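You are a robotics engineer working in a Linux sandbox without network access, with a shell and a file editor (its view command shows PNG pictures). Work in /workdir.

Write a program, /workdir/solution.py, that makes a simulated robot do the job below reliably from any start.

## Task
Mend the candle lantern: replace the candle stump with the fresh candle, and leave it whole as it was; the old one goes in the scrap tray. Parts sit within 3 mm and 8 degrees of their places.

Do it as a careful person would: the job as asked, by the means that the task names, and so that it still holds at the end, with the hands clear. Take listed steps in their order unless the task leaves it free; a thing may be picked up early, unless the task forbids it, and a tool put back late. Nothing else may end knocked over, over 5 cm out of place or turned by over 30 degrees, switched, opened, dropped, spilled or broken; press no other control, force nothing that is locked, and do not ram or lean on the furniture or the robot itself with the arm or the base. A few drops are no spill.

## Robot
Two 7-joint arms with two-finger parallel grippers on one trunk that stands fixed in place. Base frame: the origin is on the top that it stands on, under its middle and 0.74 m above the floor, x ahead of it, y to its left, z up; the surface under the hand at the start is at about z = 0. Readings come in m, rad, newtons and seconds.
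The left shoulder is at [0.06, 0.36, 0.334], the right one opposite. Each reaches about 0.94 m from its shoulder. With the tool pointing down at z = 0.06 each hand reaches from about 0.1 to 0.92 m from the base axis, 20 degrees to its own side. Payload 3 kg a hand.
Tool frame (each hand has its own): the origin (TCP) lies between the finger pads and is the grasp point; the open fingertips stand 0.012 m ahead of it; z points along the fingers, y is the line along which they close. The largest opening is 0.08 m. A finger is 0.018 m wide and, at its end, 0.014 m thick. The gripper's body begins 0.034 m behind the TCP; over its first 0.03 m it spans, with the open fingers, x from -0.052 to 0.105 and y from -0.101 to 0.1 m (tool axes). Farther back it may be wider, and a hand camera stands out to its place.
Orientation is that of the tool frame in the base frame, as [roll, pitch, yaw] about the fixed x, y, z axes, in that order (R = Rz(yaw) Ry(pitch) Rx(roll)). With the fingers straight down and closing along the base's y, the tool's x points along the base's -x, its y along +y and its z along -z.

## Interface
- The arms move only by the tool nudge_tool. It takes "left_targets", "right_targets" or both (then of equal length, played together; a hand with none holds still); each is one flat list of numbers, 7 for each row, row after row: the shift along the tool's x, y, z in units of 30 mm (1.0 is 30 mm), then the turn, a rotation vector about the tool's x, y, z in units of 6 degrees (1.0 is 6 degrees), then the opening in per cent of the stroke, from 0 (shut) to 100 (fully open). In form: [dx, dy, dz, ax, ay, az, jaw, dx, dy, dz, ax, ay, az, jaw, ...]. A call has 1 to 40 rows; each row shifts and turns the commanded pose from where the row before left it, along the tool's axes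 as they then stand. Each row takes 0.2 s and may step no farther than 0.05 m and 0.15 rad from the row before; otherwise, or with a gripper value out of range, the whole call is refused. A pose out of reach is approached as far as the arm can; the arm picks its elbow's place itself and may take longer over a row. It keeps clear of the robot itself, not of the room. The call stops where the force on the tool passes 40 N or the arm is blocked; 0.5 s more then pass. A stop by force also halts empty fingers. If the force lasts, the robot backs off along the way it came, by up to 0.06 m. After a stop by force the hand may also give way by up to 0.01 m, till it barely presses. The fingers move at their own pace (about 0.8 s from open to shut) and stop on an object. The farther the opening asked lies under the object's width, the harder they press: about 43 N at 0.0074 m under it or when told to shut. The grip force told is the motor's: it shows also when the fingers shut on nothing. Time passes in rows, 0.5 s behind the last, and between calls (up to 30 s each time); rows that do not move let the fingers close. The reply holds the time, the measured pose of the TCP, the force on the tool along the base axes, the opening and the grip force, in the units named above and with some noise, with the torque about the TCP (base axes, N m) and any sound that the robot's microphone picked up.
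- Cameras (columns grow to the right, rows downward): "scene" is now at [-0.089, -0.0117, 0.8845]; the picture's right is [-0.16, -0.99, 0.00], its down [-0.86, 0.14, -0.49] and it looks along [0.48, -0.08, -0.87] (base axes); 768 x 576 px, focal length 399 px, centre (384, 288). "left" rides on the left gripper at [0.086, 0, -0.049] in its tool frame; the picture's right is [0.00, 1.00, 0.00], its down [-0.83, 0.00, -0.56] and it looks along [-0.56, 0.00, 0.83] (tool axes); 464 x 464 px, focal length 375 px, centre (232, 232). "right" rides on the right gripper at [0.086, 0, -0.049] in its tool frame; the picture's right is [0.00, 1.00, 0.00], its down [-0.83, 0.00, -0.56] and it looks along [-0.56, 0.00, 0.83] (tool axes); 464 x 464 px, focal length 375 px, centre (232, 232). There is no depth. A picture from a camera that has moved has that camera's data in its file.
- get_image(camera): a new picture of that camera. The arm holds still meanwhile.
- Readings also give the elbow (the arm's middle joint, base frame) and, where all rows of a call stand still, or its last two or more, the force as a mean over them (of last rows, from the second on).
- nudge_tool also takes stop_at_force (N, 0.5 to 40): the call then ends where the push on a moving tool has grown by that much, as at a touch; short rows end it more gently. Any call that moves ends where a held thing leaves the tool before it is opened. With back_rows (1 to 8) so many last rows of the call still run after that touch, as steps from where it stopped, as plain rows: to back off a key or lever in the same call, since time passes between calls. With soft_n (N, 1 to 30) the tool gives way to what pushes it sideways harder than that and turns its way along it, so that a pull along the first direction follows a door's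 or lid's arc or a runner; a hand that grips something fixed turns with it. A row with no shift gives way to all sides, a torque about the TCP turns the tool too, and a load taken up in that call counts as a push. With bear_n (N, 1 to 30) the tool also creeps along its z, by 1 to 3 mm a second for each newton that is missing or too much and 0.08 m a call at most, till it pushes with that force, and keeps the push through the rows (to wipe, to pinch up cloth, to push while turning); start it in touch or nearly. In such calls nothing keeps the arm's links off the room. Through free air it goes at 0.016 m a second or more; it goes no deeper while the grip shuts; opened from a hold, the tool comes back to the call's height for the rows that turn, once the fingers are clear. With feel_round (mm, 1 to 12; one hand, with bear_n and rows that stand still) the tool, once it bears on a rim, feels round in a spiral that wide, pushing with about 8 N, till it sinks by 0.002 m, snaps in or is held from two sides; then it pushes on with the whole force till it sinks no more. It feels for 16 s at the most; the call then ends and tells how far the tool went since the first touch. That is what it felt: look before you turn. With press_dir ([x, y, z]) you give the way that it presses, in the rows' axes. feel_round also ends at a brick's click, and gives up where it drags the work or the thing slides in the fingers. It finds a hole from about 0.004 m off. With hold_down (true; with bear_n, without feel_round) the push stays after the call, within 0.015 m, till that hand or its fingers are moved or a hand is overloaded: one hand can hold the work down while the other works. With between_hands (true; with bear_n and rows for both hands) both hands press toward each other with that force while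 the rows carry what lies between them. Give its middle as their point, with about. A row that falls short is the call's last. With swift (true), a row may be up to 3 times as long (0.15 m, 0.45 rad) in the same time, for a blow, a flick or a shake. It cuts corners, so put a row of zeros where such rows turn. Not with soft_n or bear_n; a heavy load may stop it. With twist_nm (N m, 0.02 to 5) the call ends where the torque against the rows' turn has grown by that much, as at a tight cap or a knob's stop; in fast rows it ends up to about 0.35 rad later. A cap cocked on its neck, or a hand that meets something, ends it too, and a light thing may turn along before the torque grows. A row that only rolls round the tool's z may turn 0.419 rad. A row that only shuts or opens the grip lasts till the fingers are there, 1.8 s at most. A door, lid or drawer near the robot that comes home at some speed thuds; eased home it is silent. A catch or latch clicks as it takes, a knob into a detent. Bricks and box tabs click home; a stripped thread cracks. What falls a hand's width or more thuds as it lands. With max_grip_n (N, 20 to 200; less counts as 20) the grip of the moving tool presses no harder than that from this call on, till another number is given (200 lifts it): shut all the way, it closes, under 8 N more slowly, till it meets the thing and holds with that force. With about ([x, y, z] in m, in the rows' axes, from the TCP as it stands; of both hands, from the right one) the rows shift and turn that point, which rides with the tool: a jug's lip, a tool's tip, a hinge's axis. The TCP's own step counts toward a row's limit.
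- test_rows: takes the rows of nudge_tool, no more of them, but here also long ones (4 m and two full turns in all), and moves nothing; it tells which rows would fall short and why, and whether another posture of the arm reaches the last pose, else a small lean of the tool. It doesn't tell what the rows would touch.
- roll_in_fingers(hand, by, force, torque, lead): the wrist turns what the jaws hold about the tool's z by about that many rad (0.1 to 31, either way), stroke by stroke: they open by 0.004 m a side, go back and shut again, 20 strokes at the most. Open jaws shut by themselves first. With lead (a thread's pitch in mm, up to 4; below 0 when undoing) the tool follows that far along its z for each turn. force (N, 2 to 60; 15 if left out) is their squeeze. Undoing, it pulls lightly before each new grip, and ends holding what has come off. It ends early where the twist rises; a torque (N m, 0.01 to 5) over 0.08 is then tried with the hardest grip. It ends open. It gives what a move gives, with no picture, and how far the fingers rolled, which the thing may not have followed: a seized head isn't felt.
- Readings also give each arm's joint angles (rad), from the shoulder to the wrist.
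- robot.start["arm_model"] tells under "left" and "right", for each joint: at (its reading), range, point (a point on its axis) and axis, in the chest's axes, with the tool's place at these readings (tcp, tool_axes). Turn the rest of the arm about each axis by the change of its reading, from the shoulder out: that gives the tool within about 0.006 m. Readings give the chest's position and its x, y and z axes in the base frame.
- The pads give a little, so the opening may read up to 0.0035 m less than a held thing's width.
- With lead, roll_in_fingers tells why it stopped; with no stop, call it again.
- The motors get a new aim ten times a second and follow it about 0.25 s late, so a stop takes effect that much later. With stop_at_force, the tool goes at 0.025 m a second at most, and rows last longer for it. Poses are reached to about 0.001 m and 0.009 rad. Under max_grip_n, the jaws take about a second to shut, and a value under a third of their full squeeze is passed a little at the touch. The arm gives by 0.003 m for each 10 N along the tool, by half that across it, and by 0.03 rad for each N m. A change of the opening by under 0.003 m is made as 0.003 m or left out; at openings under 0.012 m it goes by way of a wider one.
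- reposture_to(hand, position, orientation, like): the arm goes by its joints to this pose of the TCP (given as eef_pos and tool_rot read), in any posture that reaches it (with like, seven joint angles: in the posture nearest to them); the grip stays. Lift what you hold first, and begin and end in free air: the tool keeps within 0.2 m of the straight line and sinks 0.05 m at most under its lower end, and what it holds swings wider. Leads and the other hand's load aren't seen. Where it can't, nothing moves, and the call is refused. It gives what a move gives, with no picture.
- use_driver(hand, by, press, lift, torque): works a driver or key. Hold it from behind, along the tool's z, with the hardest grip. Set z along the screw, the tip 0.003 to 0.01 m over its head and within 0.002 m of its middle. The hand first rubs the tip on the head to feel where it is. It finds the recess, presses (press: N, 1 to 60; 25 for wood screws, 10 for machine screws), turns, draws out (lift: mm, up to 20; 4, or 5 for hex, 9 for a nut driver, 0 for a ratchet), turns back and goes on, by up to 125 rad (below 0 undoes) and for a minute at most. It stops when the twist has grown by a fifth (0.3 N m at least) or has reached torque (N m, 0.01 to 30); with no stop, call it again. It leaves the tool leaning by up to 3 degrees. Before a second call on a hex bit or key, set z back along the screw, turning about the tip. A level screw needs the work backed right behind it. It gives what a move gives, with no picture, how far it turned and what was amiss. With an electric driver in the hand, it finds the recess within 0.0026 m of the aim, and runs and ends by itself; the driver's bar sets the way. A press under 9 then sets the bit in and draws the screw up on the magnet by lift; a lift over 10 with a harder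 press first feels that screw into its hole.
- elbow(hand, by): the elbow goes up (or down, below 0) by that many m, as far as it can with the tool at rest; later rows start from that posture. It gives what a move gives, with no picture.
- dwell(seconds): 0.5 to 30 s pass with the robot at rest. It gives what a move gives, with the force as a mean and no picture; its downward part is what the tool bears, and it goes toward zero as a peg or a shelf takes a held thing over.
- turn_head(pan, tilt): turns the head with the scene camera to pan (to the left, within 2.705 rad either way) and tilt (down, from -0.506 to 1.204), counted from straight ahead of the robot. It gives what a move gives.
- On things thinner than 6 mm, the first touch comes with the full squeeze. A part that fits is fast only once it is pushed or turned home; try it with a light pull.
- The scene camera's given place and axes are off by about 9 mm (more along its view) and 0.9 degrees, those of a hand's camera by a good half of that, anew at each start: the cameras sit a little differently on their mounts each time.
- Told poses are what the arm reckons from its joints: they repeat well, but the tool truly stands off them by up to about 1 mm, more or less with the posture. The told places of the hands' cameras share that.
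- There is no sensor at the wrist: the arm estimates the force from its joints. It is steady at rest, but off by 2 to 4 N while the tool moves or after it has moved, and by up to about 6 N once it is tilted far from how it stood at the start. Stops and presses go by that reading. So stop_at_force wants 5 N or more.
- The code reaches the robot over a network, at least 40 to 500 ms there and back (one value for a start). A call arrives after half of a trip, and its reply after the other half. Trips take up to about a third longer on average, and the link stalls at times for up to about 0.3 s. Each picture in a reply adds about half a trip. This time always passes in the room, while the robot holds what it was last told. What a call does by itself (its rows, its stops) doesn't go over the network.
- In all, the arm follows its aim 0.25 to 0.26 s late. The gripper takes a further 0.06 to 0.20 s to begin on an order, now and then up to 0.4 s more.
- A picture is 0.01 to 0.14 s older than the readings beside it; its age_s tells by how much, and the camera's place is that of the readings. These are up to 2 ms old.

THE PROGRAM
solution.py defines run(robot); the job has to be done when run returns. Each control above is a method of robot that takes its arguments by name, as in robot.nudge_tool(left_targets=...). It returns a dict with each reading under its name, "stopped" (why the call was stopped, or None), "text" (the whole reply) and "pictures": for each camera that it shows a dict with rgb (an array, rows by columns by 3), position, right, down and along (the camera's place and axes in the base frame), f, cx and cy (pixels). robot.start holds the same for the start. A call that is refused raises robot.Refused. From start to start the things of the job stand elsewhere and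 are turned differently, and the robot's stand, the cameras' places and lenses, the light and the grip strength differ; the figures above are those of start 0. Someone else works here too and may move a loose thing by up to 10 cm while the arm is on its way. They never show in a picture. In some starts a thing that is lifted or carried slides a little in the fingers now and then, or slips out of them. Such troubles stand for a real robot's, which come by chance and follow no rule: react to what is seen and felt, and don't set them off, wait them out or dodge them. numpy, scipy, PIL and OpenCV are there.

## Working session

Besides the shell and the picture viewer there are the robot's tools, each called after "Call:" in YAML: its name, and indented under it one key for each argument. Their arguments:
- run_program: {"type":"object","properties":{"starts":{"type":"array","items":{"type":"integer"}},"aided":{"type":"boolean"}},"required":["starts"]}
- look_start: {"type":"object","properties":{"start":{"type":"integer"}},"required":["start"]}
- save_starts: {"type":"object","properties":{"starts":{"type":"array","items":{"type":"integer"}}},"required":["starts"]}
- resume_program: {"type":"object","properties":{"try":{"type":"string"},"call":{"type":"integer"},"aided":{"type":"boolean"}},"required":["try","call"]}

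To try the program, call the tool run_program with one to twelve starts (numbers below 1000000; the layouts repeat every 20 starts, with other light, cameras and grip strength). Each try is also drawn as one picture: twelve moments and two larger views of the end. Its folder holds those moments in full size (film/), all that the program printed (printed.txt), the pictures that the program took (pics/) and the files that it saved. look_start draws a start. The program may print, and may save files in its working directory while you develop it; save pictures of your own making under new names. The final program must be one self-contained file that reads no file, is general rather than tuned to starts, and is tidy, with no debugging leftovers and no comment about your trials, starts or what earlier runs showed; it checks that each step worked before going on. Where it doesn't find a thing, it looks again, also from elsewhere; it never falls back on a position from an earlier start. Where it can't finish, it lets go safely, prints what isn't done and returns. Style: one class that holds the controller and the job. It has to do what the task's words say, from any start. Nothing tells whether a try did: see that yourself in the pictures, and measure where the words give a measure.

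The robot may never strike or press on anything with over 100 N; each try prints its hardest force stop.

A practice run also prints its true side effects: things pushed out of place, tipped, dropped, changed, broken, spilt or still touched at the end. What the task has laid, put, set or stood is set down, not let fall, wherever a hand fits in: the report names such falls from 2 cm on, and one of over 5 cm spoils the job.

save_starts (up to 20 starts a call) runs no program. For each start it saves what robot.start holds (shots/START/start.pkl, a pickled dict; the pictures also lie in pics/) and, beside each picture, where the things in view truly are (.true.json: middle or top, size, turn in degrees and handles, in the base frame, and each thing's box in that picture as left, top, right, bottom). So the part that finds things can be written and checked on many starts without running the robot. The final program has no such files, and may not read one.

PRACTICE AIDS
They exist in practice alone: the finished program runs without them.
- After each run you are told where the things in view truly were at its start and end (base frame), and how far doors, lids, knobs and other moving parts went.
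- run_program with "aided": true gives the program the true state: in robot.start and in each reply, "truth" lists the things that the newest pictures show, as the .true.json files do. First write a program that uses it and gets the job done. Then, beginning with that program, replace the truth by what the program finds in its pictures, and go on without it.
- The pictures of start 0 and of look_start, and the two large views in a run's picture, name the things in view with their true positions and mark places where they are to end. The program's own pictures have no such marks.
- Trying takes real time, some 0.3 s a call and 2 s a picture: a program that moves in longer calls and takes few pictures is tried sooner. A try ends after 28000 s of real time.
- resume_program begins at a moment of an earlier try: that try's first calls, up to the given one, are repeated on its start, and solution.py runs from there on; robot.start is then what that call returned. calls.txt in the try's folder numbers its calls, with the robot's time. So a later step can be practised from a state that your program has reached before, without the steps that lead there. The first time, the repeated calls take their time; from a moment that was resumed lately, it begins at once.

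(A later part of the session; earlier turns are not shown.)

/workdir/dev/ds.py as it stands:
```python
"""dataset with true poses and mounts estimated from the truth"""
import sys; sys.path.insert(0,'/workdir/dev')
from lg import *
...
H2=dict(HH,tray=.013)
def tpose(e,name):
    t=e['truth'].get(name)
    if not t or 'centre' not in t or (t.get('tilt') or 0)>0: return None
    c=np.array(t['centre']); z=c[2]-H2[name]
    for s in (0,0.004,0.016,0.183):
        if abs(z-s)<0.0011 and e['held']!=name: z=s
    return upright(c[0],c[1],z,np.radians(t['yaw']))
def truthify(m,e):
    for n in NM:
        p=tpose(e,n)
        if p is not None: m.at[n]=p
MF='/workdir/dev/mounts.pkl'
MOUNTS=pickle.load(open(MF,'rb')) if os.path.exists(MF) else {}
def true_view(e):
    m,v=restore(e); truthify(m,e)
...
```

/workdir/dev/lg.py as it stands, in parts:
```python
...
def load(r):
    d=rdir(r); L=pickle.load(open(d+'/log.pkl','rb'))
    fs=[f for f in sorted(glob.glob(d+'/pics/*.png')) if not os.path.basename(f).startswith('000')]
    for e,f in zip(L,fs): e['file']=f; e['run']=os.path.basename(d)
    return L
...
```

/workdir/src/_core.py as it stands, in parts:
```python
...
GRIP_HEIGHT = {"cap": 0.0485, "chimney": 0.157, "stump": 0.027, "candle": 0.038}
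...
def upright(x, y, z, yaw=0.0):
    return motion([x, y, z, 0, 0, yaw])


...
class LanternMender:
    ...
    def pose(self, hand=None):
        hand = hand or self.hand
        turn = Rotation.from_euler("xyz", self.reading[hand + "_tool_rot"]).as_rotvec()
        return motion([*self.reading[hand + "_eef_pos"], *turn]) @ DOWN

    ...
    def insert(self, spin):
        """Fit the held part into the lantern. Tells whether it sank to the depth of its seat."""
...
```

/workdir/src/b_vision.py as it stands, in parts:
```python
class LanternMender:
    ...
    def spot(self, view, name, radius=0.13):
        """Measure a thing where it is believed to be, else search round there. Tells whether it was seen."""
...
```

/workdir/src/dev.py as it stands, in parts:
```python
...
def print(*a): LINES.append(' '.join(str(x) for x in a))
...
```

```bash
cd /workdir; cat src/b_vision.py; cat src/dev.py; cat mk.sh mkx.sh dev/ev.sh; cat src/x2.py
```

```text
class LanternMender:
    def __init__(self, robot):
        self.robot = robot
        self.reading = robot.start
        self.pieces = {name: [(material, self.rings(corner, rings)) for material, corner, rings in shape]
                       for name, shape in SHAPES.items()}
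        self.clouds = {name: self.cloud(name) for name in SHAPES}
        self.mount = {camera: np.eye(4) for camera in ("scene", "left", "right")}
        self.calibrated = set()
        self.hand = "left"
        self.aim = {hand: self.pose(hand) for hand in SIDE}
        self.jaw = 100.0
        self.at = {}  # poses of the things
        self.on = {"cap": "foot", "chimney": "foot", "stump": "foot", "candle": "table"}
        self.held = None
        self.grasp = np.eye(4)  # pose of the held thing in the hand
        self.sunk = 0.0  # how far it has slid down since it was gripped
        self.handled = set()
        self.blocked = []  # poses that a hand has failed to reach
        self.spin = None  # the foot's yaw when it was first seen
        self.bare = None

    # ---------------------------------------------------------------- shapes

    @staticmethod
    def rings(corner, sizes):
        """Points round each ring of a piece: rectangles with rounded corners, or circles."""
        angles = np.arange(96) * np.pi / 48
        square = np.c_[np.cos(angles), np.sin(angles)]
        square /= np.abs(square).max(1, keepdims=True)
        rings = []
        for size in sizes:
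            *half, offset, z = size if len(size) == 4 else (size[0], size[0], 0, size[1])
            radius = min(corner, *half)
            core = np.clip(square * half, radius - np.array(half), np.array(half) - radius)
            out = square * half - core
            ring = core + radius * out / np.linalg.norm(out, axis=1, keepdims=True)
            rings.append(np.c_[ring + [0, offset], np.full(len(ring), z)])
        return np.array(rings) / 1000

    def cloud(self, name):
        """Points all over a thing, about 15 mm apart."""
        points = np.vstack([np.linspace(low, high, int((high - low)[0, 2] / 0.015) + 2).reshape(-1, 3)
                            for _, rings in self.pieces[name] for low, high in zip(rings, rings[1:])])
        points = points[np.argsort(-points[:, 2])]
        return points[np.unique(np.round(points[:, :2] / 0.012), axis=0, return_index=True)[1]]

    def stack(self, name):
        """A thing, what it sits on, and all else that sits there."""
        base = self.on[name] if self.on.get(name) in ("foot", "tray") else name
        return [base] + [part for part, under in self.on.items() if under == base]

    def believe(self, name, pose):
        """Take a new pose for a thing; what sits on it goes along."""
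        for part, under in self.on.items():
            if under == name and part in self.at:
                self.at[part] = pose @ np.linalg.inv(self.at[name]) @ self.at[part]
        self.at[name] = pose

    def settle(self, name):
        """Take a part that is out of the fingers to stand upright on whatever lies under it."""
        pose = self.at[name]
        if np.linalg.norm((pose - self.at["foot"])[:2, 3]) < (0.025 if name == "cap" else 0.05):
            self.on[name], z = "foot", SEAT_HEIGHT[name]
        elif (np.abs(between(self.at["tray"], pose)[:2]) < (0.077, 0.042)).all():
            self.on[name], z = "tray", TRAY_FLOOR
        else:
            self.on[name], z = "table", 0
        self.at[name] = upright(*pose[:2, 3], z, yaw_of(pose))

    # ---------------------------------------------------------------- pictures

    def look(self, camera=None):
        camera = camera or self.hand
        return self.develop(camera, self.call("get_image", camera=camera)["pictures"][camera])

    def develop(self, camera, picture):
        pose = np.eye(4)
        pose[:3] = np.stack([picture[key] for key in ("right", "down", "along", "position")], 1)
        light = np.log(cv2.GaussianBlur(picture["rgb"].astype(np.float32), (0, 0), 0.7) + 8)
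        fingers = [self.pose() @ upright(0, side * (self.gap() / 2 + 0.016), 0)
                   for side in (-1, 1) if camera != "scene"]
        tones = light @ TONES.T
        tones = np.dstack([tones, np.minimum(tones[..., 0], np.median(tones[..., 0]) + CEILING)])
        return {"camera": camera, "pose": pose, "f": picture["f"], "tones": tones,
                "centre": np.array([picture["cx"], picture["cy"]]) - 0.5, "fingers": fingers}

    def project(self, view, points, mount=None):
        eye = view["pose"] @ (self.mount[view["camera"]] if mount is None else mount)
        seen = (points - eye[:3, 3]) @ eye[:3, :3]
        return view["centre"] + view["f"] * seen[..., :2] / np.maximum(seen[..., 2:], 0.02)

    @staticmethod
    def sample(image, pixels):
        pixels = pixels.astype(np.float32)
        return cv2.remap(image, pixels[..., 0], pixels[..., 1], cv2.INTER_LINEAR, borderValue=(np.nan,) * 4)

    def unhidden(self, view, name):
        """The picture's tones, blanked where the fingers or other opaque things are, unless behind this thing."""
        eye = view["pose"][:3, 3]
        things = [(other, pose) for other, pose in self.at.items()
                  if other in (name, self.held) or other not in self.stack(name) + ["chimney"]]
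        things.sort(key=lambda thing: (thing[0] == self.held, -np.linalg.norm(thing[1][:3, 3] - eye)))
        hidden = np.zeros(view["tones"].shape[:2], np.uint8)
        for other, pose in things + [("finger", pose) for pose in view["fingers"]]:
            for _, rings in self.pieces[other] * (other != "chimney" or name != "chimney"):
                hull = cv2.convexHull(self.project(view, apply(pose, rings.reshape(-1, 3))).astype(np.int32))
                cv2.fillConvexPoly(hidden, hull, int(other != name))
                cv2.polylines(hidden, [hull], True, int(other != name), 25 if other == name else 5)
        tones = view["tones"].copy()
        tones[hidden > 0] = np.nan
        return tones

    def outline(self, view, name, pose, spacing):
        """Points of a thing's outlines in its own frame, their outward normals and their contrasts."""
        hulls = []
        for material, rings in self.pieces[name]:
            vertices = rings.reshape(-1, 3)
            pixels = self.project(view, apply(pose, vertices))
            order = cv2.convexHull(pixels.astype(np.float32), returnPoints=False)[:, 0]
            order = np.r_[order, order[0]]
            sides = np.diff(pixels[order], axis=0)
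            lengths = np.hypot(*sides.T) + 1e-9
            normals = sides[:, ::-1] * [1, -1] / lengths[:, None]
            hulls.append((material, vertices[order], np.r_[0, np.cumsum(lengths)], normals,
                          (pixels[order[1:]] * normals).sum(1)))
        found = []
        for index, (material, corners, run, normals, _) in enumerate(hulls):
            if not material:
                continue
            marks = np.linspace(0, run[-1], min(int(run[-1] / spacing) + 4, 500), endpoint=False)
            points = np.stack([np.interp(marks, run, axis) for axis in corners.T], 1)
            pixels = self.project(view, apply(pose, points))
            keep = np.ones(len(marks), bool)
            for other, (other_material, _, _, other_normals, limits) in enumerate(hulls):
                if other > index or (other < index and other_material[:5] == material[:5]):
                    keep &= (pixels @ other_normals.T - limits).max(1) > 0
            found.append(np.c_[points, normals[np.searchsorted(run, marks, "right") - 1],
                               np.tile(CONTRAST[material], (len(marks), 1))][keep])
        return np.split(np.vstack(found), [3, 5], axis=1)

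    def edges(self, view, tones, name, pose, reach):
        """Pair outline points with edges up to `reach` off; also give the share of the outline that lies on edges.
        The unit is a pixel, or more from close up. An edge counts for less if another lies just outside it."""
        points, normals, contrast = self.outline(view, name, pose, 3)
        placed = apply(pose, points)
        pixels = self.project(view, placed)
        unit = np.clip(0.18 / np.linalg.norm(placed - view["pose"][:3, 3], axis=1, keepdims=True), 1, 3)
        offsets = np.arange(-reach - 2, reach + 6.1, 0.5)
        across = self.sample(tones, pixels[:, None] + offsets[:, None] * (unit * normals)[:, None])
        cue = (across * contrast[:, None]).sum(2)
        slope, offsets = cue[:, :-4] - cue[:, 4:], offsets[2:-10]
        in_sight = np.isfinite(slope[:, np.abs(offsets).argmin()])
        slope = uniform_filter1d(np.nan_to_num(slope).clip(-2, 2), 3, axis=0).clip(0)
        strength = np.minimum(slope, 0.4 + 0.2 * slope)
        merit = strength[:, :-8] - 0.6 * np.maximum(strength[:, 6:-2], strength[:, 8:])
        peak = (merit * np.exp(-0.5 * (offsets / (1.5 * reach)) ** 2)).argmax(1)
        near = slope[:, :-8] ** 2 * (np.abs(offsets - offsets[peak, None]) <= 1.5) + 1e-12
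        offset = near @ offsets / near.sum(1)
        good = in_sight & (merit[np.arange(len(peak)), peak] > 0.15)
        found = pixels + offset[:, None] * unit * normals
        share = np.sum(good & (np.abs(offset) < 1.5)) / (in_sight.sum() + 10)
        return (view, points[good], (normals / unit)[good], found[good]), share

    def misfit(self, match, pose, mount=None):
        """How far the outline points lie from their edges, with large distances played down."""
        view, points, normals, found = match
        miss = ((self.project(view, apply(pose, points), mount) - found) * normals).sum(1)
        return miss / (1 + 2 * miss ** 2) ** 0.3

    def fit(self, view, tones, name, pose, freedom):
        """Draw a pose to the edges along the given motions; also give the share of the outline that fits."""
        x = np.zeros(len(freedom))
        for reach in (8, 5, 3, 3):
            match, _ = self.edges(view, tones, name, pose @ motion(x @ freedom), reach)
            x = least_squares(lambda x: np.r_[self.misfit(match, pose @ motion(x @ freedom)), x], x, max_nfev=12).x
        pose = pose @ motion(x @ freedom)
        return pose, self.edges(view, tones, name, pose, 3)[1]

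    def search(self, view, name, anchors, shifts, freedom):
        """The best fit among the anchor poses, each shifted in all the given ways."""
        tones = self.unhidden(view, name)
        leads = []
        for anchor in anchors:
            points, normals, contrast = self.outline(view, name, anchor, 5)
            pick = slice(None, None, len(points) // 100 + 1)
            pixels = self.project(view, apply(anchor, points[pick]) + shifts[:, None])
            width = np.clip(np.median(np.linalg.norm(pixels[1] - pixels[0], axis=1)), 2, 8) * normals[pick]
            step = self.sample(tones, pixels - width) - self.sample(tones, pixels + width)
            step = (step * contrast[pick]).sum(2).clip(-0.3, 0.7)
            score = np.nansum(step, 1) / (np.isfinite(step).sum(1) + 0.3 * step.shape[1])
            leads.append((score.max(), upright(*shifts[score.argmax()]) @ anchor))
        leads.sort(key=lambda lead: -lead[0])
        return max((self.fit(view, tones, name, pose, freedom) for _, pose in leads[:4]), key=lambda fit: fit[1])

    @staticmethod
    def standing(name):
        """The motions that are open to a thing that stands upright."""
        return np.diag([0.01, 0.01, 0, 0, 0, 0.2])[[0, 1] if name in ("foot", "chimney", "cap") else [0, 1, 5]]

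    def scan(self, view, name, around, radius):
        """Search a square round a pose for a thing that stands upright at that height."""
        turns = {"stump": np.arange(-45, 45, 11.25), "candle": np.arange(-45, 45, 11.25),
                 "tray": np.arange(-90, 90, 12), "leaflet": np.arange(-42, 43, 7)}.get(name, [0])
        tile = np.arange(-8, 9) * np.clip(np.linalg.norm((view["pose"] - around)[:3, 3]) * 0.008, 0.002, 0.005)
        count = int(np.ceil(radius / np.ptp(tile) - 0.5))
        tiles = np.arange(-count, count + 1) * np.ptp(tile)
        anchors = [upright(x, y, 0) @ around @ upright(0, 0, 0, yaw)
                   for x, y, yaw in grid(tiles, tiles, np.radians(turns))]
        return self.search(view, name, anchors, grid(tile, tile, [0]), self.standing(name))

    def seat_yaw(self, view):
        """The turn that squares the foot with its ribs, or with the pan between them, and how clear that is."""
        filled = any(self.on[name] == "foot" for name in SQUARE)
        axis = np.arange(-110, 111) * 0.0004
        points = grid(axis, axis, [0.03 if filled else 0.02]).reshape(len(axis), len(axis), 3)
        patch = self.sample(self.unhidden(view, "foot"), self.project(view, apply(self.at["foot"], points)))
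        patch = np.where(np.hypot(points[..., 0], points[..., 1]) < 0.042, patch[..., 2], np.nan)
        score = np.full(90, 1e-9)
        for degrees in range(180):
            turned = cv2.warpAffine(patch, cv2.getRotationMatrix2D((110, 110), -degrees, 1), patch.shape,
                                    borderValue=np.nan)
            score[degrees % 90] += np.sum(np.nansum((turned[2:] - turned[:-2]).clip(-0.3, 0.3), 1) ** 2)
        off_peak = wrap(np.arange(90) - score.argmax(), 90)
        weight = (score - 0.5 * (score.max() + np.median(score))).clip(1e-12) * (np.abs(off_peak) < 6)
        turn = np.radians(wrap(score.argmax() + off_peak @ weight / weight.sum(), 90))
        return turn, score.max() / np.median(score)

    def spot(self, view, name, radius=0.13):
        """Measure a thing where it is believed to be, else search round there. Tells whether it was seen."""
        pose, share = self.fit(view, self.unhidden(view, name), name, self.at[name], self.standing(name))
        if share < 0.6:
            elsewhere, rival = self.scan(view, name, self.at[name], radius)
            if rival > share + 0.08:
                pose, share = elsewhere, rival
        if share < (0.28 if name == "stump" else 0.38):
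            return False
        self.believe(name, pose)
        if name == "foot" and not {self.held, *self.stack(name)} & {"chimney", *self.handled - {self.held}}:
            turn, clearness = self.seat_yaw(view)
            if clearness > 2:
                self.believe(name, pose @ upright(0, 0, 0, turn))
                self.spin = self.spin if self.spin is not None else yaw_of(self.at[name])
        return True

    def spot_held(self, view):
        """Measure how the held thing sits between the pads, and whether it has slid down."""
        name, believed = self.held, self.at[self.held]
        freedom = np.array([[*0.003 * self.grasp[1, :3], 0, 0, 0], [0, 0, 0.002, 0, 0, 0], [0, 0, 0, 0, 0, 0.1]])
        freedom = freedom[:3 if name in SQUARE else 2]
        pose, share = self.fit(view, self.unhidden(view, name), name, believed, freedom)
        anchors = [upright(0, 0, self.sunk - sunk) @ believed for sunk in np.arange(0, 0.032, 0.006)]
        elsewhere, rival = self.search(view, name, anchors, grid([0], [0], np.linspace(-0.003, 0.003, 5)), freedom)
        if rival > share + 0.15:
            pose, share = elsewhere, rival
        if share > 0.4:
            slide = (believed - pose)[2, 3]
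            if abs(slide) < (0.007 if name == "chimney" else 0.0025):
                pose = upright(0, 0, slide) @ pose
            else:
                self.sunk += slide
            self.grasp, self.at[name] = np.linalg.inv(self.pose()) @ pose, pose

import pickle, time, traceback
np.set_printoptions(precision=1, suppress=True, linewidth=200)
NM = {'foot': 'lantern foot', 'candle': 'fresh candle', 'tray': 'scrap tray', 'leaflet': 'leaflet', 'cap': 'smoke cap', 'chimney': 'glass chimney', 'stump': 'candle stump'}
HH = {'foot': .0125, 'candle': .032, 'leaflet': .133, 'cap': .026, 'chimney': .0875, 'stump': .029, 'tray': .004}
TRUTH = False
LINES = []
def print(*a): LINES.append(' '.join(str(x) for x in a))
class Dev(LanternMender):
    def __init__(s, robot):
        s.log = []; s.last = {}; s.truth = {}; s.n = 0; s.t0 = time.time()
        super().__init__(robot)
    def call(s, control, **a):
        r = super().call(control, **a); s.n += 1
        if r.get('stopped') and 'as much as was asked' not in r['stopped']: print(f'   [{s.n}] t={s.reading["time"]} STOP', r['stopped'][:90], 'z', s.pose()[2, 3].round(4), 'gap', s.gap())
        for k in r:
            if control != 'get_image' and ('leant' in k or 'reach' in k or 'heard' in k or 'sound' in k or 'micro' in k): print(f'   [{s.n}] NOTE', k, r[k])
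        for t in r.get('truth') or []:
            for k, n in NM.items():
                if t['name'] == n and 'centre' in t:
                    c = np.array(t['centre']); held = k == s.held
                    if held: c = apply(np.linalg.inv(s.pose()), c); t = dict(t, tilt=round(abs(t['tilt'] - np.degrees(np.arccos(min(1, s.pose()[2, 2]))))))
                    now = (held, c, t['yaw'] - np.degrees(yaw_of(s.pose())) * held, t['tilt'])
                    old = s.last.get(k)
                    if old and old[0] == held and (np.linalg.norm(old[1] - c) > 0.0022 or abs(wrap(now[2] - old[2], 360)) > 2.5 or abs(old[3] - now[3]) > 2):
                        print(f'   [{s.n}] !!! TRUE', 'SLIDE' if held else 'MOVE', k, old[1] * 1000, '->', c * 1000, 'yaw', round(wrap(now[2] - old[2], 360)), 'tilt', old[3], now[3], 'hand', s.pose()[:3, 3] * 1000, 'gap', s.gap())
                    s.last[k] = now
        if control == 'get_image':
            s.truth = {k: t for t in r.get('truth') or [] for k, n in NM.items() if t['name'] == n}
            cam = a['camera']; p = {k: v for k, v in r['pictures'][cam].items() if k != 'rgb'}
            import sys
            f = sys._getframe(); st = []
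            while f: st.append(f.f_code.co_name); f = f.f_back
            s.log.append(dict(n=s.n, cam=cam, pic=p, truth=s.truth, at=dict(s.at), on=dict(s.on), held=s.held, grasp=s.grasp.copy(), mount=dict(s.mount), hand=s.hand,
                              reading={k: v for k, v in s.reading.items() if k not in ('pictures', 'truth', 'arm_model')}, where=[w for w in st[2:7] if w not in ('transfer', 'mend', 'run')][:2]))
        return r
    def err(s, name):
        t = s.truth.get(name)
        if not t: return ''
        c = apply(s.at[name], np.array([0, 0, HH[name]]))
        tilt = np.degrees(np.arccos(min(1, s.at[name][2, 2])))
        return f"err {(c - t.get('centre', t.get('top'))) * 1000} yaw {np.degrees(wrap(yaw_of(s.at[name]) - np.radians(t['yaw']), np.pi / 2)):.1f} tilt {tilt:.1f}/{t.get('tilt')}"
    def fit(s, *a):
        r = super().fit(*a); s.shares = getattr(s, 'shares', []) + [round(float(r[1]), 2)]; return r
    def spot(s, view, name, *a):
        s.shares = []; ok = super().spot(view, name, *a)
        print(f'   [{s.n}] {s.log[-1]["where"]} spot {name} {ok} {s.shares}', s.err(name), f'z={s.pose()[2,3]:.3f}'); return ok
    def spot_held(s, view):
        s.shares = []; g = s.grasp; r = super().spot_held(view)
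        print(f'   [{s.n}] held {s.held} {s.shares} d={(s.grasp - g)[:3, 3] * 1000}', s.err(s.held), 'gap', s.gap()); return r
    def adjust_mount(s, names, sg):
        ok = super().adjust_mount(names, sg)
        print('   mount', len(ok), len(sg), s.hand, between(np.eye(4), s.mount[s.hand]) * 1000, s.err(names)); return ok
    def survey(s):
        super().survey(); print('   survey', {n: (s.at[n][:2, 3] * 1000, s.err(n)) for n in ('foot', 'candle', 'tray', 'leaflet') if n in s.at}, len(s.bare))
    def transfer(s, name, goal):
        print(f'== {name} -> {goal} call {s.n} t={s.reading["time"]} real {time.time() - s.t0:.0f}'); super().transfer(name, goal)
    def pick(s, name, turn):
        super().pick(name, turn); print(f'   [{s.n}] picked', 'SLID' * bool(abs(s.grasp[2, 3] + GRIP_HEIGHT[name]) > 0.003), name, s.hand, 'gap', s.gap(), s.grasp[:3, 3] * 1000, 'q', np.array(s.reading[s.hand + '_joint angles']))
    def touch_down(s, goal):
        r = super().touch_down(goal); print(f'   [{s.n}] touch', round(r * 1000, 1), s.held, s.err(s.held), 'at', goal[:3, 3] * 1000, 'xy off', (s.pose() - goal)[:2, 3] * 1000); return r
def run(robot):
    d = Dev(robot)
    try: d.mend()
    except BaseException: print(traceback.format_exc())
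    finally:
        print('END calls', d.n, 'pics', len(d.log), 't', d.reading['time'], 'real', round(time.time() - d.t0))
        open('dev.txt', 'w').write('\n'.join(LINES) + '\n')
        pickle.dump(d.log, open('log.pkl', 'wb'))
#!/bin/sh
cd /workdir
cat src/a_head.py src/b_vision.py src/c_motion.py src/d_job.py > src/_core.py
if [ "$1" = final ]; then cat src/_core.py src/e_run.py > solution.py; else cat src/_core.py src/dev.py > solution.py; fi
python3 -c "import ast;ast.parse(open('solution.py').read())"; wc -l solution.py
#!/bin/sh
cd /workdir; ./mk.sh >/dev/null; (cat solution.py; echo "$3"; sed "s/RUN/$1/; s/CALL/$2/" src/x2.py) > /tmp/s.py; mv /tmp/s.py solution.py
#!/bin/sh
# events of a run, repeats folded
for d in /workdir/runs/$1_start*; do echo "#### $d"; grep -v -E "survey|\] \[.*spot|picked  |\] touch -?[01]\.|^== |\] held |whole again|mount " $d/dev.txt | sed 's/hand out of reach, approached as far as the arm can//; s/(1 is at the shoulder)//; s/the commanded pose.* z / z /' | cut -c1-${2:-175} | awk '{k=$0; gsub(/[0-9.]+/,"",k); if (c[k]++<2 || $0 ~ /TRUE|touch|slipped/) print}' | head -${3:-30}; done
import pickle
def run(robot):
    d = Dev(robot)
    e = [e for e in pickle.load(open('/workdir/runs/RUN/log.pkl','rb')) if e['n'] == CALL][0]
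    d.at, d.on, d.held, d.grasp, d.mount, d.hand = e['at'], e['on'], e['held'], e['grasp'], e['mount'], e['hand']
    d.jaw = 0.0; d.handled = {'cap','chimney','stump','candle'}
    name = d.held
    np.set_printoptions(precision=1)
    def tr():
        T = {k: t for t in d.reading.get('truth') or [] for k, n in NM.items() if t['name'] == n and 'centre' in t}
        return {k: (T[k]['centre'], T[k]['yaw'], T[k]['tilt']) for k in ('foot', name) if k in T}
    def ft():
        R = d.pose()[:3, :3].T
        return np.r_[R @ d.reading[d.hand + '_ft_force'], R @ d.reading[d.hand + '_ft_torque']]
    try:
        base = upright(*d.pose()[:2, 3], 0.0539, yaw_of(d.pose())) @ upright(0.0005, -0.0013, 0)
        d.move(upright(0, 0, 0.016) @ base, within=0.0005); d.look()
        d.move(upright(0, 0, 0.008) @ base, within=0.0004)
        for x, y, z in PATH:
            goal = base @ upright(x / 1000, y / 1000, z / 1000)
            d.aim[d.hand] = d.last_goal if hasattr(d, 'last_goal') else d.aim[d.hand]
            d.follow([goal], step=0.001); d.last_goal = goal
            d.look()
            print(d.n, (x, y, z), between(base, d.pose()) * 1000, ft(), tr())
    except BaseException: print(traceback.format_exc())
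    open('dev.txt', 'w').write('\n'.join(LINES) + '\n')
    pickle.dump(d.log, open('log.pkl', 'wb'))
```

```bash
cd /workdir; cat dev/chain.py; cat dev/sub.py; cat dev/pv.py; ls runs | tail -40 | tr '\n' ' '
```

```text
import sys; sys.path.insert(0,'/workdir/dev')
from ds import *
import lg, collections
from multiprocessing import Pool
for kv in sys.argv[3:]: exec(kv, lg.__dict__)
def cen(e,n):
    t=e['truth'].get(n); return None if not t or 'centre' not in t else np.array(t['centre'])
def one(d):
    L=load(d); out=[]
    for i,e in enumerate(L[:-1]):
        n=L[i+1]['held']
        if e['held'] or not n or n=='stump' or e['where'][0]!='pick' or e['on'][n]!='table' or tpose(e,n) is None or (e['run'],e['cam']) not in MOUNTS: continue
        m,v=true_view(e); m.handled={n}
        if not m.spot(v,n,0.01): out.append((n,e['run'],e['n'],'notseen')); continue
        g=np.linalg.inv(m.pose())@m.at[n]; g[1,3]=0; sunk=0
        if n in SQUARE: g=g@upright(0,0,0,-wrap(yaw_of(g),np.pi/2))
        k=0
        for f in L[i+1:]:
            if f['held']!=n or k>=3: break
            m,v=true_view(f); m.grasp=g; m.sunk=sunk; m.at[n]=m.pose()@g; m.handled={n}
            m.spot_held(v); g,sunk=m.grasp,m.sunk
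            c,p=cen(f,n),tpose(f,'foot')
            if c is None or p is None or np.linalg.norm((m.pose()-p)[:2,3])>0.01 or f['truth'][n]['tilt']>1: continue
            k+=1
            eh=apply(m.at[n],np.array([0,0,HH[n]]))-c
            if not m.spot(v,'foot',0.01): out.append((n,e['run'],f['n'],'nofoot')); continue
            ef=(m.at['foot']-p)[:3,3]; R=m.pose()[:3,:3]
            dy=wrap(yaw_of(m.at[n])-np.radians(f['truth'][n]['yaw'])-(yaw_of(m.at['foot'])-yaw_of(p)),np.pi/2)*(n in SQUARE)
            out.append((n,e['run'],f['n'],np.r_[((eh-ef)@R)[:2]*1000,eh[2]*1000,np.degrees(dy),(eh@R)[:2]*1000,(ef@R)[:2]*1000,sunk*1000]))
    return out
if __name__=='__main__':
    with Pool(2) as P: O=sum(P.map(one,[r for r in RUNS if int(os.path.basename(r)[:3])>=int(sys.argv[1])],1),[])
    G=collections.defaultdict(list)
    for x in O:
        if isinstance(x[3],str) or np.abs(x[3][:4]).max()>float(sys.argv[2]): print(x[:3],x[3] if isinstance(x[3],str) else x[3].round(1))
        if not isinstance(x[3],str): G[x[0]].append(x[3])
    print('rel x y, z, yaw | held x y | foot x y | sunk')
    for k,v in G.items(): print(k,len(v),'median',np.median(v,0),'\n   sd',np.std(v,0))
def sub(f,a,b,n=1):
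    f='/workdir/src/'+f; s=open(f).read(); assert s.count(a)==n,(f,a,s.count(a)); open(f,'w').write(s.replace(a,b))

def between(f,a,b,new):
    f='/workdir/src/'+f; s=open(f).read(); i=s.index(a); j=s.index(b,i) if b else len(s); open(f,'w').write(s[:i]+new+s[j:])
# python3 dev/pv.py RUN n n n : pictures with the beliefs before (blue) and after (red) the picture
import sys; sys.path.insert(0,'/workdir/dev')
from lg import *
L=load(sys.argv[1]); ims=[]; lab=[]; k=float(os.environ.get('K',1))
for a in sys.argv[2:]:
    i=int(np.argmin([abs(e['n']-int(a)) for e in L])); e=L[i]; nxt=L[min(i+1,len(L)-1)]
    m,v=restore(e); im=cv2.resize(rgb(e),None,fx=k,fy=k,interpolation=cv2.INTER_CUBIC)
    for name in e['at']:
        if name=='leaflet': continue
        for src,col in ((e,(0,80,255)),(nxt,(255,0,0))):
            p=src['at'][name] if name!=nxt['held'] else m.pose()@nxt['grasp']
            if name==e['held'] and name!=nxt['held']: p=e['at'][name]
            if ((p[:3,3]-v['pose'][:3,3])@v['pose'][:3,2])<0.02: continue
            try: pts,nn,c=m.outline(v,name,p,8)
            except Exception: continue
            for u in ((m.project(v,apply(p,pts))+.5)*k-.5).clip(-999,9999): cv2.circle(im,(int(u[0]*16+.5),int(u[1]*16+.5)),12,col,-1,cv2.LINE_AA,4)
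    ims.append(im); lab.append(f"{e['n']} {e['where'][0]}")
mont(ims,min(len(ims),3),'/tmp/m.png',lab)
009_start4 010_start0 010_start1 010_start2 010_start3 010_start5 010_start6 011_start0 011_start1 011_start10 011_start2 011_start3 011_start5 011_start6 011_start7 011_start8 011_start9 012_start5 013_start11 013_start12 013_start13 013_start14 013_start15 013_start16 013_start17 013_start18 013_start19 013_start25 013_start45 013_start5 014_start100 014_start101 014_start102 014_start103 014_start104 014_start105 015_start104 016_start104 017_start104 018_start104 
```

```bash
cd /workdir; cat dev/ds.py | head -60; cat > dev/ch.py <<'EOF'
import sys; sys.path.insert(0,'/workdir/dev')
from ds import *
import lg, collections
from multiprocessing import Pool
N=sys.argv[2]
for kv in sys.argv[3:]: exec(kv, lg.__dict__)
def one(d):
    L=load(d); out=[]
    for i,e in enumerate(L[:-1]):
        if e['held'] or e['on'][N]!='table' or tpose(e,N) is None or (e['run'],e['cam']) not in MOUNTS: continue
        m,v=true_view(e); m.handled={N}
        t=tpose(e,N); R=m.pose()[:3,:3]
        rel=(t-m.pose())[:3,3]@R
        if not (abs(rel[1])<0.02 and -0.02<rel[0]<0.08): continue
        kind='grip' if -rel[2]<GRIP_HEIGHT[N]+0.01 else 'hover' if e['where'][0]=='pick' else 'round'
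        fresh=L[i-1]['held']==N
        b=((e['at'][N]-t)[:3,3]@R)[:2]*1000
        m.at[N]=t@upright(0.002,-0.002,0)
        if not m.spot(v,N,0.01): continue
        out.append((kind,e['run'],e['n'],((m.at[N]-t)[:3,3]@R)[:2]*1000))
        if fresh: out.append(('setdown',e['run'],e['n'],b))
    return out
if __name__=='__main__':
    with Pool(2) as P: O=sum(P.map(one,[r for r in RUNS if int(os.path.basename(r)[:3])>=int(sys.argv[1])],1),[])
    G=collections.defaultdict(list)
    for x in O: G[x[0]].append(x[3])
    for k,v in G.items(): print(k,len(v),'median',np.median(v,0),'sd',np.std(v,0),'max',np.abs(v).max(0))
    for x in O:
        if np.abs(x[3]).max()>2.5: print(x)
EOF
./mk.sh; timeout 500 python3 dev/ch.py 10 chimney
```

```text
"""dataset with true poses and mounts estimated from the truth"""
import sys; sys.path.insert(0,'/workdir/dev')
from lg import *
RUNS=sorted(d for d in glob.glob('/workdir/runs/*') if os.path.exists(d+'/log.pkl') and int(os.path.basename(d)[:3])>=9 and os.path.basename(d)[:3] not in ("012","015","016","017","018"))
H2=dict(HH,tray=.013)
def tpose(e,name):
    t=e['truth'].get(name)
    if not t or 'centre' not in t or (t.get('tilt') or 0)>0: return None
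    c=np.array(t['centre']); z=c[2]-H2[name]
    for s in (0,0.004,0.016,0.183):
        if abs(z-s)<0.0011 and e['held']!=name: z=s
    return upright(c[0],c[1],z,np.radians(t['yaw']))
def truthify(m,e):
    for n in NM:
        p=tpose(e,n)
        if p is not None: m.at[n]=p
MF='/workdir/dev/mounts.pkl'
MOUNTS=pickle.load(open(MF,'rb')) if os.path.exists(MF) else {}
def true_view(e):
    m,v=restore(e); truthify(m,e)
    m.mount[e['cam']]=MOUNTS.get((e["run"],e["cam"]),e["mount"][e["cam"]]); return m,v
1033 solution.py
round 57 median [ 0.11 -0.16] sd [1.61 0.74] max [7.09 1.81]
setdown 36 median [ 0.01 -0.11] sd [1.92 0.62] max [7.59 2.1 ]
hover 21 median [-0.14 -0.27] sd [0.82 0.78] max [1.87 1.68]
grip 19 median [-0.17 -0.22] sd [0.94 0.66] max [2.16 1.3 ]
('setdown', '010_start2', 75, array([7.59, 0.51]))
('setdown', '010_start5', 123, array([7.  , 0.41]))
('setdown', '010_start5', 166, array([3.95, 0.29]))
('round', '014_start103', 72, array([3.05, 0.72]))
('round', '014_start103', 188, array([3.24, 0.59]))
('round', '014_start104', 74, array([7.09, 0.77]))
('round', '014_start104', 314, array([6.28, 1.09]))
```

```bash
cd /workdir; grep -h "TRUE SLIDE" runs/01[0134]_*/dev.txt runs/009*/dev.txt | cut -c1-150 | head -50; grep -c "slipped" runs/01[0134]_*/dev.txt | grep -v ":0" | tr '\n' ' '
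```

```text
   [129] !!! TRUE SLIDE stump [-0.6  0.2  1.5] -> [ 1.9 -0.5  1.8] yaw 0 tilt 0 0 hand [ 309.5 -335.2  230.2] gap 0.0569
   [135] !!! TRUE SLIDE stump [ 2.1 -0.9  1.5] -> [-0.4  0.4  1.3] yaw 0 tilt 0 0 hand [ 337.4 -331.   320.7] gap 0.0569
   [97] !!! TRUE SLIDE stump [ 0.1 -0.1  1.5] -> [  -4.6    3.6 -198. ] yaw -5 tilt 0 0 hand [ 254.7 -254.3  231. ] gap 0.0
   [251] !!! TRUE SLIDE chimney [ -0.5  -0.  -69.7] -> [ -0.1  -1.6 -99.5] yaw 0 tilt 0 0 hand [580.5 284.9 187.5] gap 0.0003
   [136] !!! TRUE SLIDE stump [ 0.1 -0.1  2.2] -> [-1.4 -0.1  3.2] yaw 0 tilt 3 9 hand [178.7  37.4  54.8] gap 0.0571
   [101] !!! TRUE SLIDE stump [ 1.2 -0.7  1.7] -> [ -0.6   5.2 -98.9] yaw -19 tilt 0 0 hand [ 264.9 -358.6  131.9] gap 0.0
   [101] !!! TRUE SLIDE stump [-0.3 -0.6  1.7] -> [ -8.1   4.2 -41.5] yaw -19 tilt 0 44 hand [242.6  63.6  82.5] gap 0.016
   [227] !!! TRUE SLIDE chimney [ -0.5  -0.  -69.6] -> [  1.6   0.2 -69.1] yaw 0 tilt 0 0 hand [325.   63.1 267.1] gap 0.0534
   [117] !!! TRUE SLIDE stump [-1.  -0.5  2.2] -> [-12.6   1.9 -52.7] yaw 3 tilt 0 0 hand [314.8 -43.7  81.7] gap 0.0
   [135] !!! TRUE SLIDE stump [-0.1  0.4  1.9] -> [   6.6   -0.4 -112.9] yaw 8 tilt 0 0 hand [ 255.2 -227.7  145.9] gap 0.0472
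   [96] !!! TRUE SLIDE stump [0.5 0.4 2.6] -> [  0.6  -0.8 -34.2] yaw 0 tilt 0 5 hand [287.8  37.4  81.2] gap 0.0315
   [67] !!! TRUE SLIDE chimney [ -0.5   0.3 -90. ] -> [ -1.1   0.2 -94.2] yaw -4 tilt 0 1 hand [579.6 284.8 206.2] gap 0.0534
   [201] !!! TRUE SLIDE cap [ -1.1   0.1 -22.4] -> [  -7.5   12.9 -143.1] yaw 1 tilt 0 1 hand [ 262.6 -123.7  169. ] gap 0.0
   [87] !!! TRUE SLIDE stump [-0.4 -0.3  2.5] -> [ 18.6   6.6 -44.5] yaw 3 tilt 0 0 hand [ 310.4 -175.7   77.5] gap 0.0
   [177] !!! TRUE SLIDE cap [  0.3   0.6 -22.4] -> [ -0.1  -0.3 -22.5] yaw 4 tilt 0 0 hand [394.9 108.2 263.5] gap 0.0152
   [238] !!! TRUE SLIDE candle [ 0.6 -0.3 -6.3] -> [-0.1  0.2 -5.4] yaw 0 tilt 0 5 hand [ 369.9 -110.2   56.4] gap 0.0498
runs/011_start5/dev.txt:2 runs/013_start15/dev.txt:1 runs/013_start16/dev.txt:1 runs/013_start19/dev.txt:2 runs/013_start25/dev.txt:1 runs/014_start100/dev.txt:1 runs/014_start102/dev.txt:1 grep: runs/009*/dev.txt: No such file or directory
```

```bash
cd /workdir; grep -h "touch" runs/01[34]_*/dev.txt | awk '{print $4, $3}' | sort | awk '{a[$1]=a[$1]" "$2} END{for(k in a) print k, a[k]}'
```

```text
chimney  -0.1 0.0 0.1 0.1 0.2 0.2 0.3 0.3 0.3 0.4 0.5 0.5 3.8 4.3 5.4 7.8
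cap  -0.1 -0.1 0.0 0.0 0.0 0.0 0.1 0.1 0.3
at  -0.0 -0.0 -0.1 -0.1 -0.1 -0.2 -0.2 -0.2 -0.4 -0.5 -0.8 0.0 0.1 0.1 0.3 0.3 0.3 0.3 0.3 0.4 0.4 0.4 0.4 0.5 0.5 0.5 0.5 0.5 0.5 0.5 0.6 0.6 0.6 0.6 0.7 0.8 4.7 4.8 5.0 5.1 5.3 5.3 5.6
stump  -0.1 -0.2 -0.4 0.1 0.1 0.3
candle  -0.1 -0.3 0.1 0.1 0.1 0.2 0.2 0.8 10.5 11.7 11.8 11.9 12.0 12.2 2.0 2.2 2.3 2.6 2.6 4.7 4.9 4.9 4.9 5.0 5.0 5.0 5.0 5.1 5.1 5.1 5.1 5.2 5.2 5.2 5.2 6.2 6.8 7.1 7.2 7.3 7.4 7.4 7.5 7.5 7.7 7.7 7.8 7.9 8.8 8.9 8.9 8.9
```

```bash
cd /workdir; grep -n -E "candle" runs/014_start101/dev.txt | cut -c1-190 | head -40; grep -h "picked.*candle" runs/01[134]_*/dev.txt | awk '{print $6}' | tr '\n' ' '
```

```text
1:   survey {'foot': (array([356.8, -24.4]), 'err [ 7.8 -4.4 -0.5] yaw -29.0 tilt 0.0/0'), 'candle': (array([198.5, 218.1]), 'err [ 4.5 -2.9  0. ] yaw 1.7 tilt 0.0/0'), 'tray': (array([ 266.
46:== candle -> foot call 96 t=172.8 real 91
54:   [120] ['look_round', 'find'] spot candle True [0.84] err [0.4 2.2 0. ] yaw -0.6 tilt 0.0/0 z=0.322
55:   [123] ['pick', 'pick'] spot candle True [0.43, 0.51, 0.32, 0.22, 0.29] err [2.7 0.3 0. ] yaw -0.1 tilt 0.0/0 z=0.113
56:   [127] ['pick', 'pick'] spot candle True [0.68] err [2.9 1.3 0. ] yaw -0.1 tilt 0.0/0 z=0.037
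57:   [129] !!! TRUE MOVE candle [194. 221.  32.] -> [196. 221.  32.] yaw 3 tilt 0 0 hand [196.7 222.1  37.9] gap 0.0546
58:   [132] held candle [0.16, 0.18, 0.19, 0.04] d=[0. 0. 0.] err [ 0.4  1.2 -0. ] yaw 12.2 tilt 0.1/0 gap 0.0546
59:   [132] picked  candle right gap 0.0546 [  0.3   0.  -37.9] q [ 1.2  0.6  0.1  2.  -0.1  0.6 -0.5]
60:   [134] held candle [0.2, 0.17, 0.16, 0.1] d=[0. 0. 0.] err [ 1.9 -0.3  0.7] yaw 11.7 tilt 0.2/0 gap 0.0546
62:   [138] held candle [0.21, 0.26, 0.26, 0.09] d=[0. 0. 0.] err [1.4 0.  0.2] yaw 11.9 tilt 0.2/0 gap 0.0546
64:   [144] touch 5.0 candle err [  1.5  -0.3 -13. ] yaw 11.4 tilt 0.1/0 at [349.2 -16.9  53.9] xy off [ 0.1 -0.4]
65:   [146] held candle [0.24, 0.2, 0.18, 0.11] d=[0. 0. 0.] err [ 1.1 -0.4  0.1] yaw 11.4 tilt 0.1/0 gap 0.0542
67:   [154] touch 5.2 candle err [  0.8   0.1 -17.8] yaw 11.2 tilt 0.3/0 at [349.2 -17.   53.9] xy off [-0.6  0.1]
68:   [156] held candle [0.2, 0.18, 0.2, 0.12] d=[0. 0. 0.] err [ 2.  -0.2 -0. ] yaw 11.6 tilt 0.3/0 gap 0.0539
70:   [162] touch 5.1 candle err [  4.8  -0.3 -17.9] yaw 11.6 tilt 0.3/0 at [351.4 -17.1  53.9] xy off [ 0.2 -0.2]
71:   [164] held candle [0.22, 0.2, 0.19, 0.1] d=[0. 0. 0.] err [ 1.5  0.4 -0.3] yaw 10.6 tilt 0.3/0 gap 0.0539
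73:   [172] touch 5.2 candle err [ -2.9  -0.5 -17.8] yaw 10.6 tilt 0.1/0 at [347.2 -17.2  53.9] xy off [-0.3 -0.3]
74:   [174] held candle [0.2, 0.2, 0.17, 0.16] d=[0. 0. 0.] err [ 2.4  0.1 -0.7] yaw 9.6 tilt 0.2/0 gap 0.0536
76:   [182] touch 5.1 candle err [  4.9   2.7 -17.9] yaw 9.9 tilt 0.1/0 at [349.8 -14.6  53.9] xy off [-0.1 -0.7]
77:   [184] held candle [0.23, 0.17, 0.22, 0.2] d=[0. 0. 0.] err [ 2.3  0.7 -0.4] yaw 9.9 tilt 0.1/0 gap 0.0532
79:   [190] touch 5.1 candle err [  2.9  -3.3 -17.9] yaw 9.9 tilt 0.1/0 at [349.4 -19.3  53.9] xy off [ 0.3 -0. ]
80:The candle doesn't sink into its seat; taking a new grip.
81:   [194] held candle [0.28, 0.28, 0.29, 0.31] d=[0. 0. 0.] err [ 0.9  1.4 -0.4] yaw 9.4 tilt 0.2/0 gap 0.0532
82:   [196] touch 0.1 candle err [  1.    1.5 -24.9] yaw 9.9 tilt 0.1/0 at [214.  104.4  37.9] xy off [ 1.  -0.1]
83:   [201] ['look_round', 'find'] spot candle True [0.8] err [-1.1  1.9 -0. ] yaw 0.6 tilt 0.0/0 z=0.321
84:   [204] ['pick', 'pick'] spot candle True [0.53, 0.56, 0.22, 0.54, 0.11] err [-0.4  0.2  0. ] yaw 1.0 tilt 0.0/0 z=0.113
85:   [208] ['pick', 'pick'] spot candle True [0.6] err [-0.8  1.2  0. ] yaw 0.6 tilt 0.0/0 z=0.038
86:   [213] held candle [0.49, 0.49, 0.49, 0.51] d=[0. 0. 0.] err [ 0.1  1.1 -0.1] yaw -0.5 tilt 0.0/0 gap 0.0497
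87:   [213] picked  candle right gap 0.0497 [ -0.1   0.  -37.8] q [ 1.1  0.4  0.1  2.4 -0.2  0.4 -0.6]
88:   [215] held candle [0.59, 0.58, 0.35, 0.36] d=[0. 0. 0.] err [1.7 0.2 0.9] yaw -0.5 tilt 0.4/0 gap 0.0497
90:   [219] held candle [0.49, 0.44, 0.46, 0.22] d=[0. 0. 0.] err [1.7 0.1 0.5] yaw -0.5 tilt 0.3/0 gap 0.0497
92:   [227] touch 5.2 candle err [  1.5   1.1 -12.8] yaw -0.6 tilt 0.0/0 at [349.4 -16.8  53.8] xy off [ 0.  -0.1]
93:   [229] held candle [0.53, 0.54, 0.3, 0.3] d=[0.  0.  2.2] err [2.2 0.6 2. ] yaw -0.6 tilt 0.1/0 gap 0.0497
95:   [237] touch 7.4 candle err [  3.4   0.6 -15.6] yaw -0.4 tilt 0.3/0 at [349.4 -16.8  51.6] xy off [ 0.9 -0.6]
96:   [239] held candle [0.64, 0.31, 0.32, 0.45] d=[0. 0. 0.] err [1.6 0.1 2.5] yaw -0.4 tilt 0.3/0 gap 0.0497
98:   [244] touch 7.1 candle err [  3.6   1.8 -14.9] yaw -0.3 tilt 0.1/0 at [351.4 -16.7  51.6] xy off [0.1 0.5]
99:   [246] held candle [0.59, 0.59, 0.31, 0.3] d=[0. 0. 0.] err [1.7 0.9 2.4] yaw -0.3 tilt 0.2/0 gap 0.0497
101:   [251] touch 7.2 candle err [ -2.8  -0.5 -15.8] yaw -0.2 tilt 0.3/0 at [347.3 -17.4  51.6] xy off [-0.1 -0.1]
102:   [253] held candle [0.54, 0.44, 0.44, 0.55] d=[0. 0. 0.] err [1.6 0.4 2. ] yaw -0.2 tilt 0.3/0 gap 0.0497
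104:   [261] touch 7.3 candle err [  5.1   3.8 -15.7] yaw 0.1 tilt 0.2/0 at [349.6 -14.8  51.6] xy off [0.4 0.6]
0.0499 0.0498 0.0498 0.05 0.0499 0.0499 0.05 0.0499 0.0498 0.0546 0.0497 0.0499 0.05 0.0498 0.0498 0.0498 0.0498 0.0498 0.0498 
```

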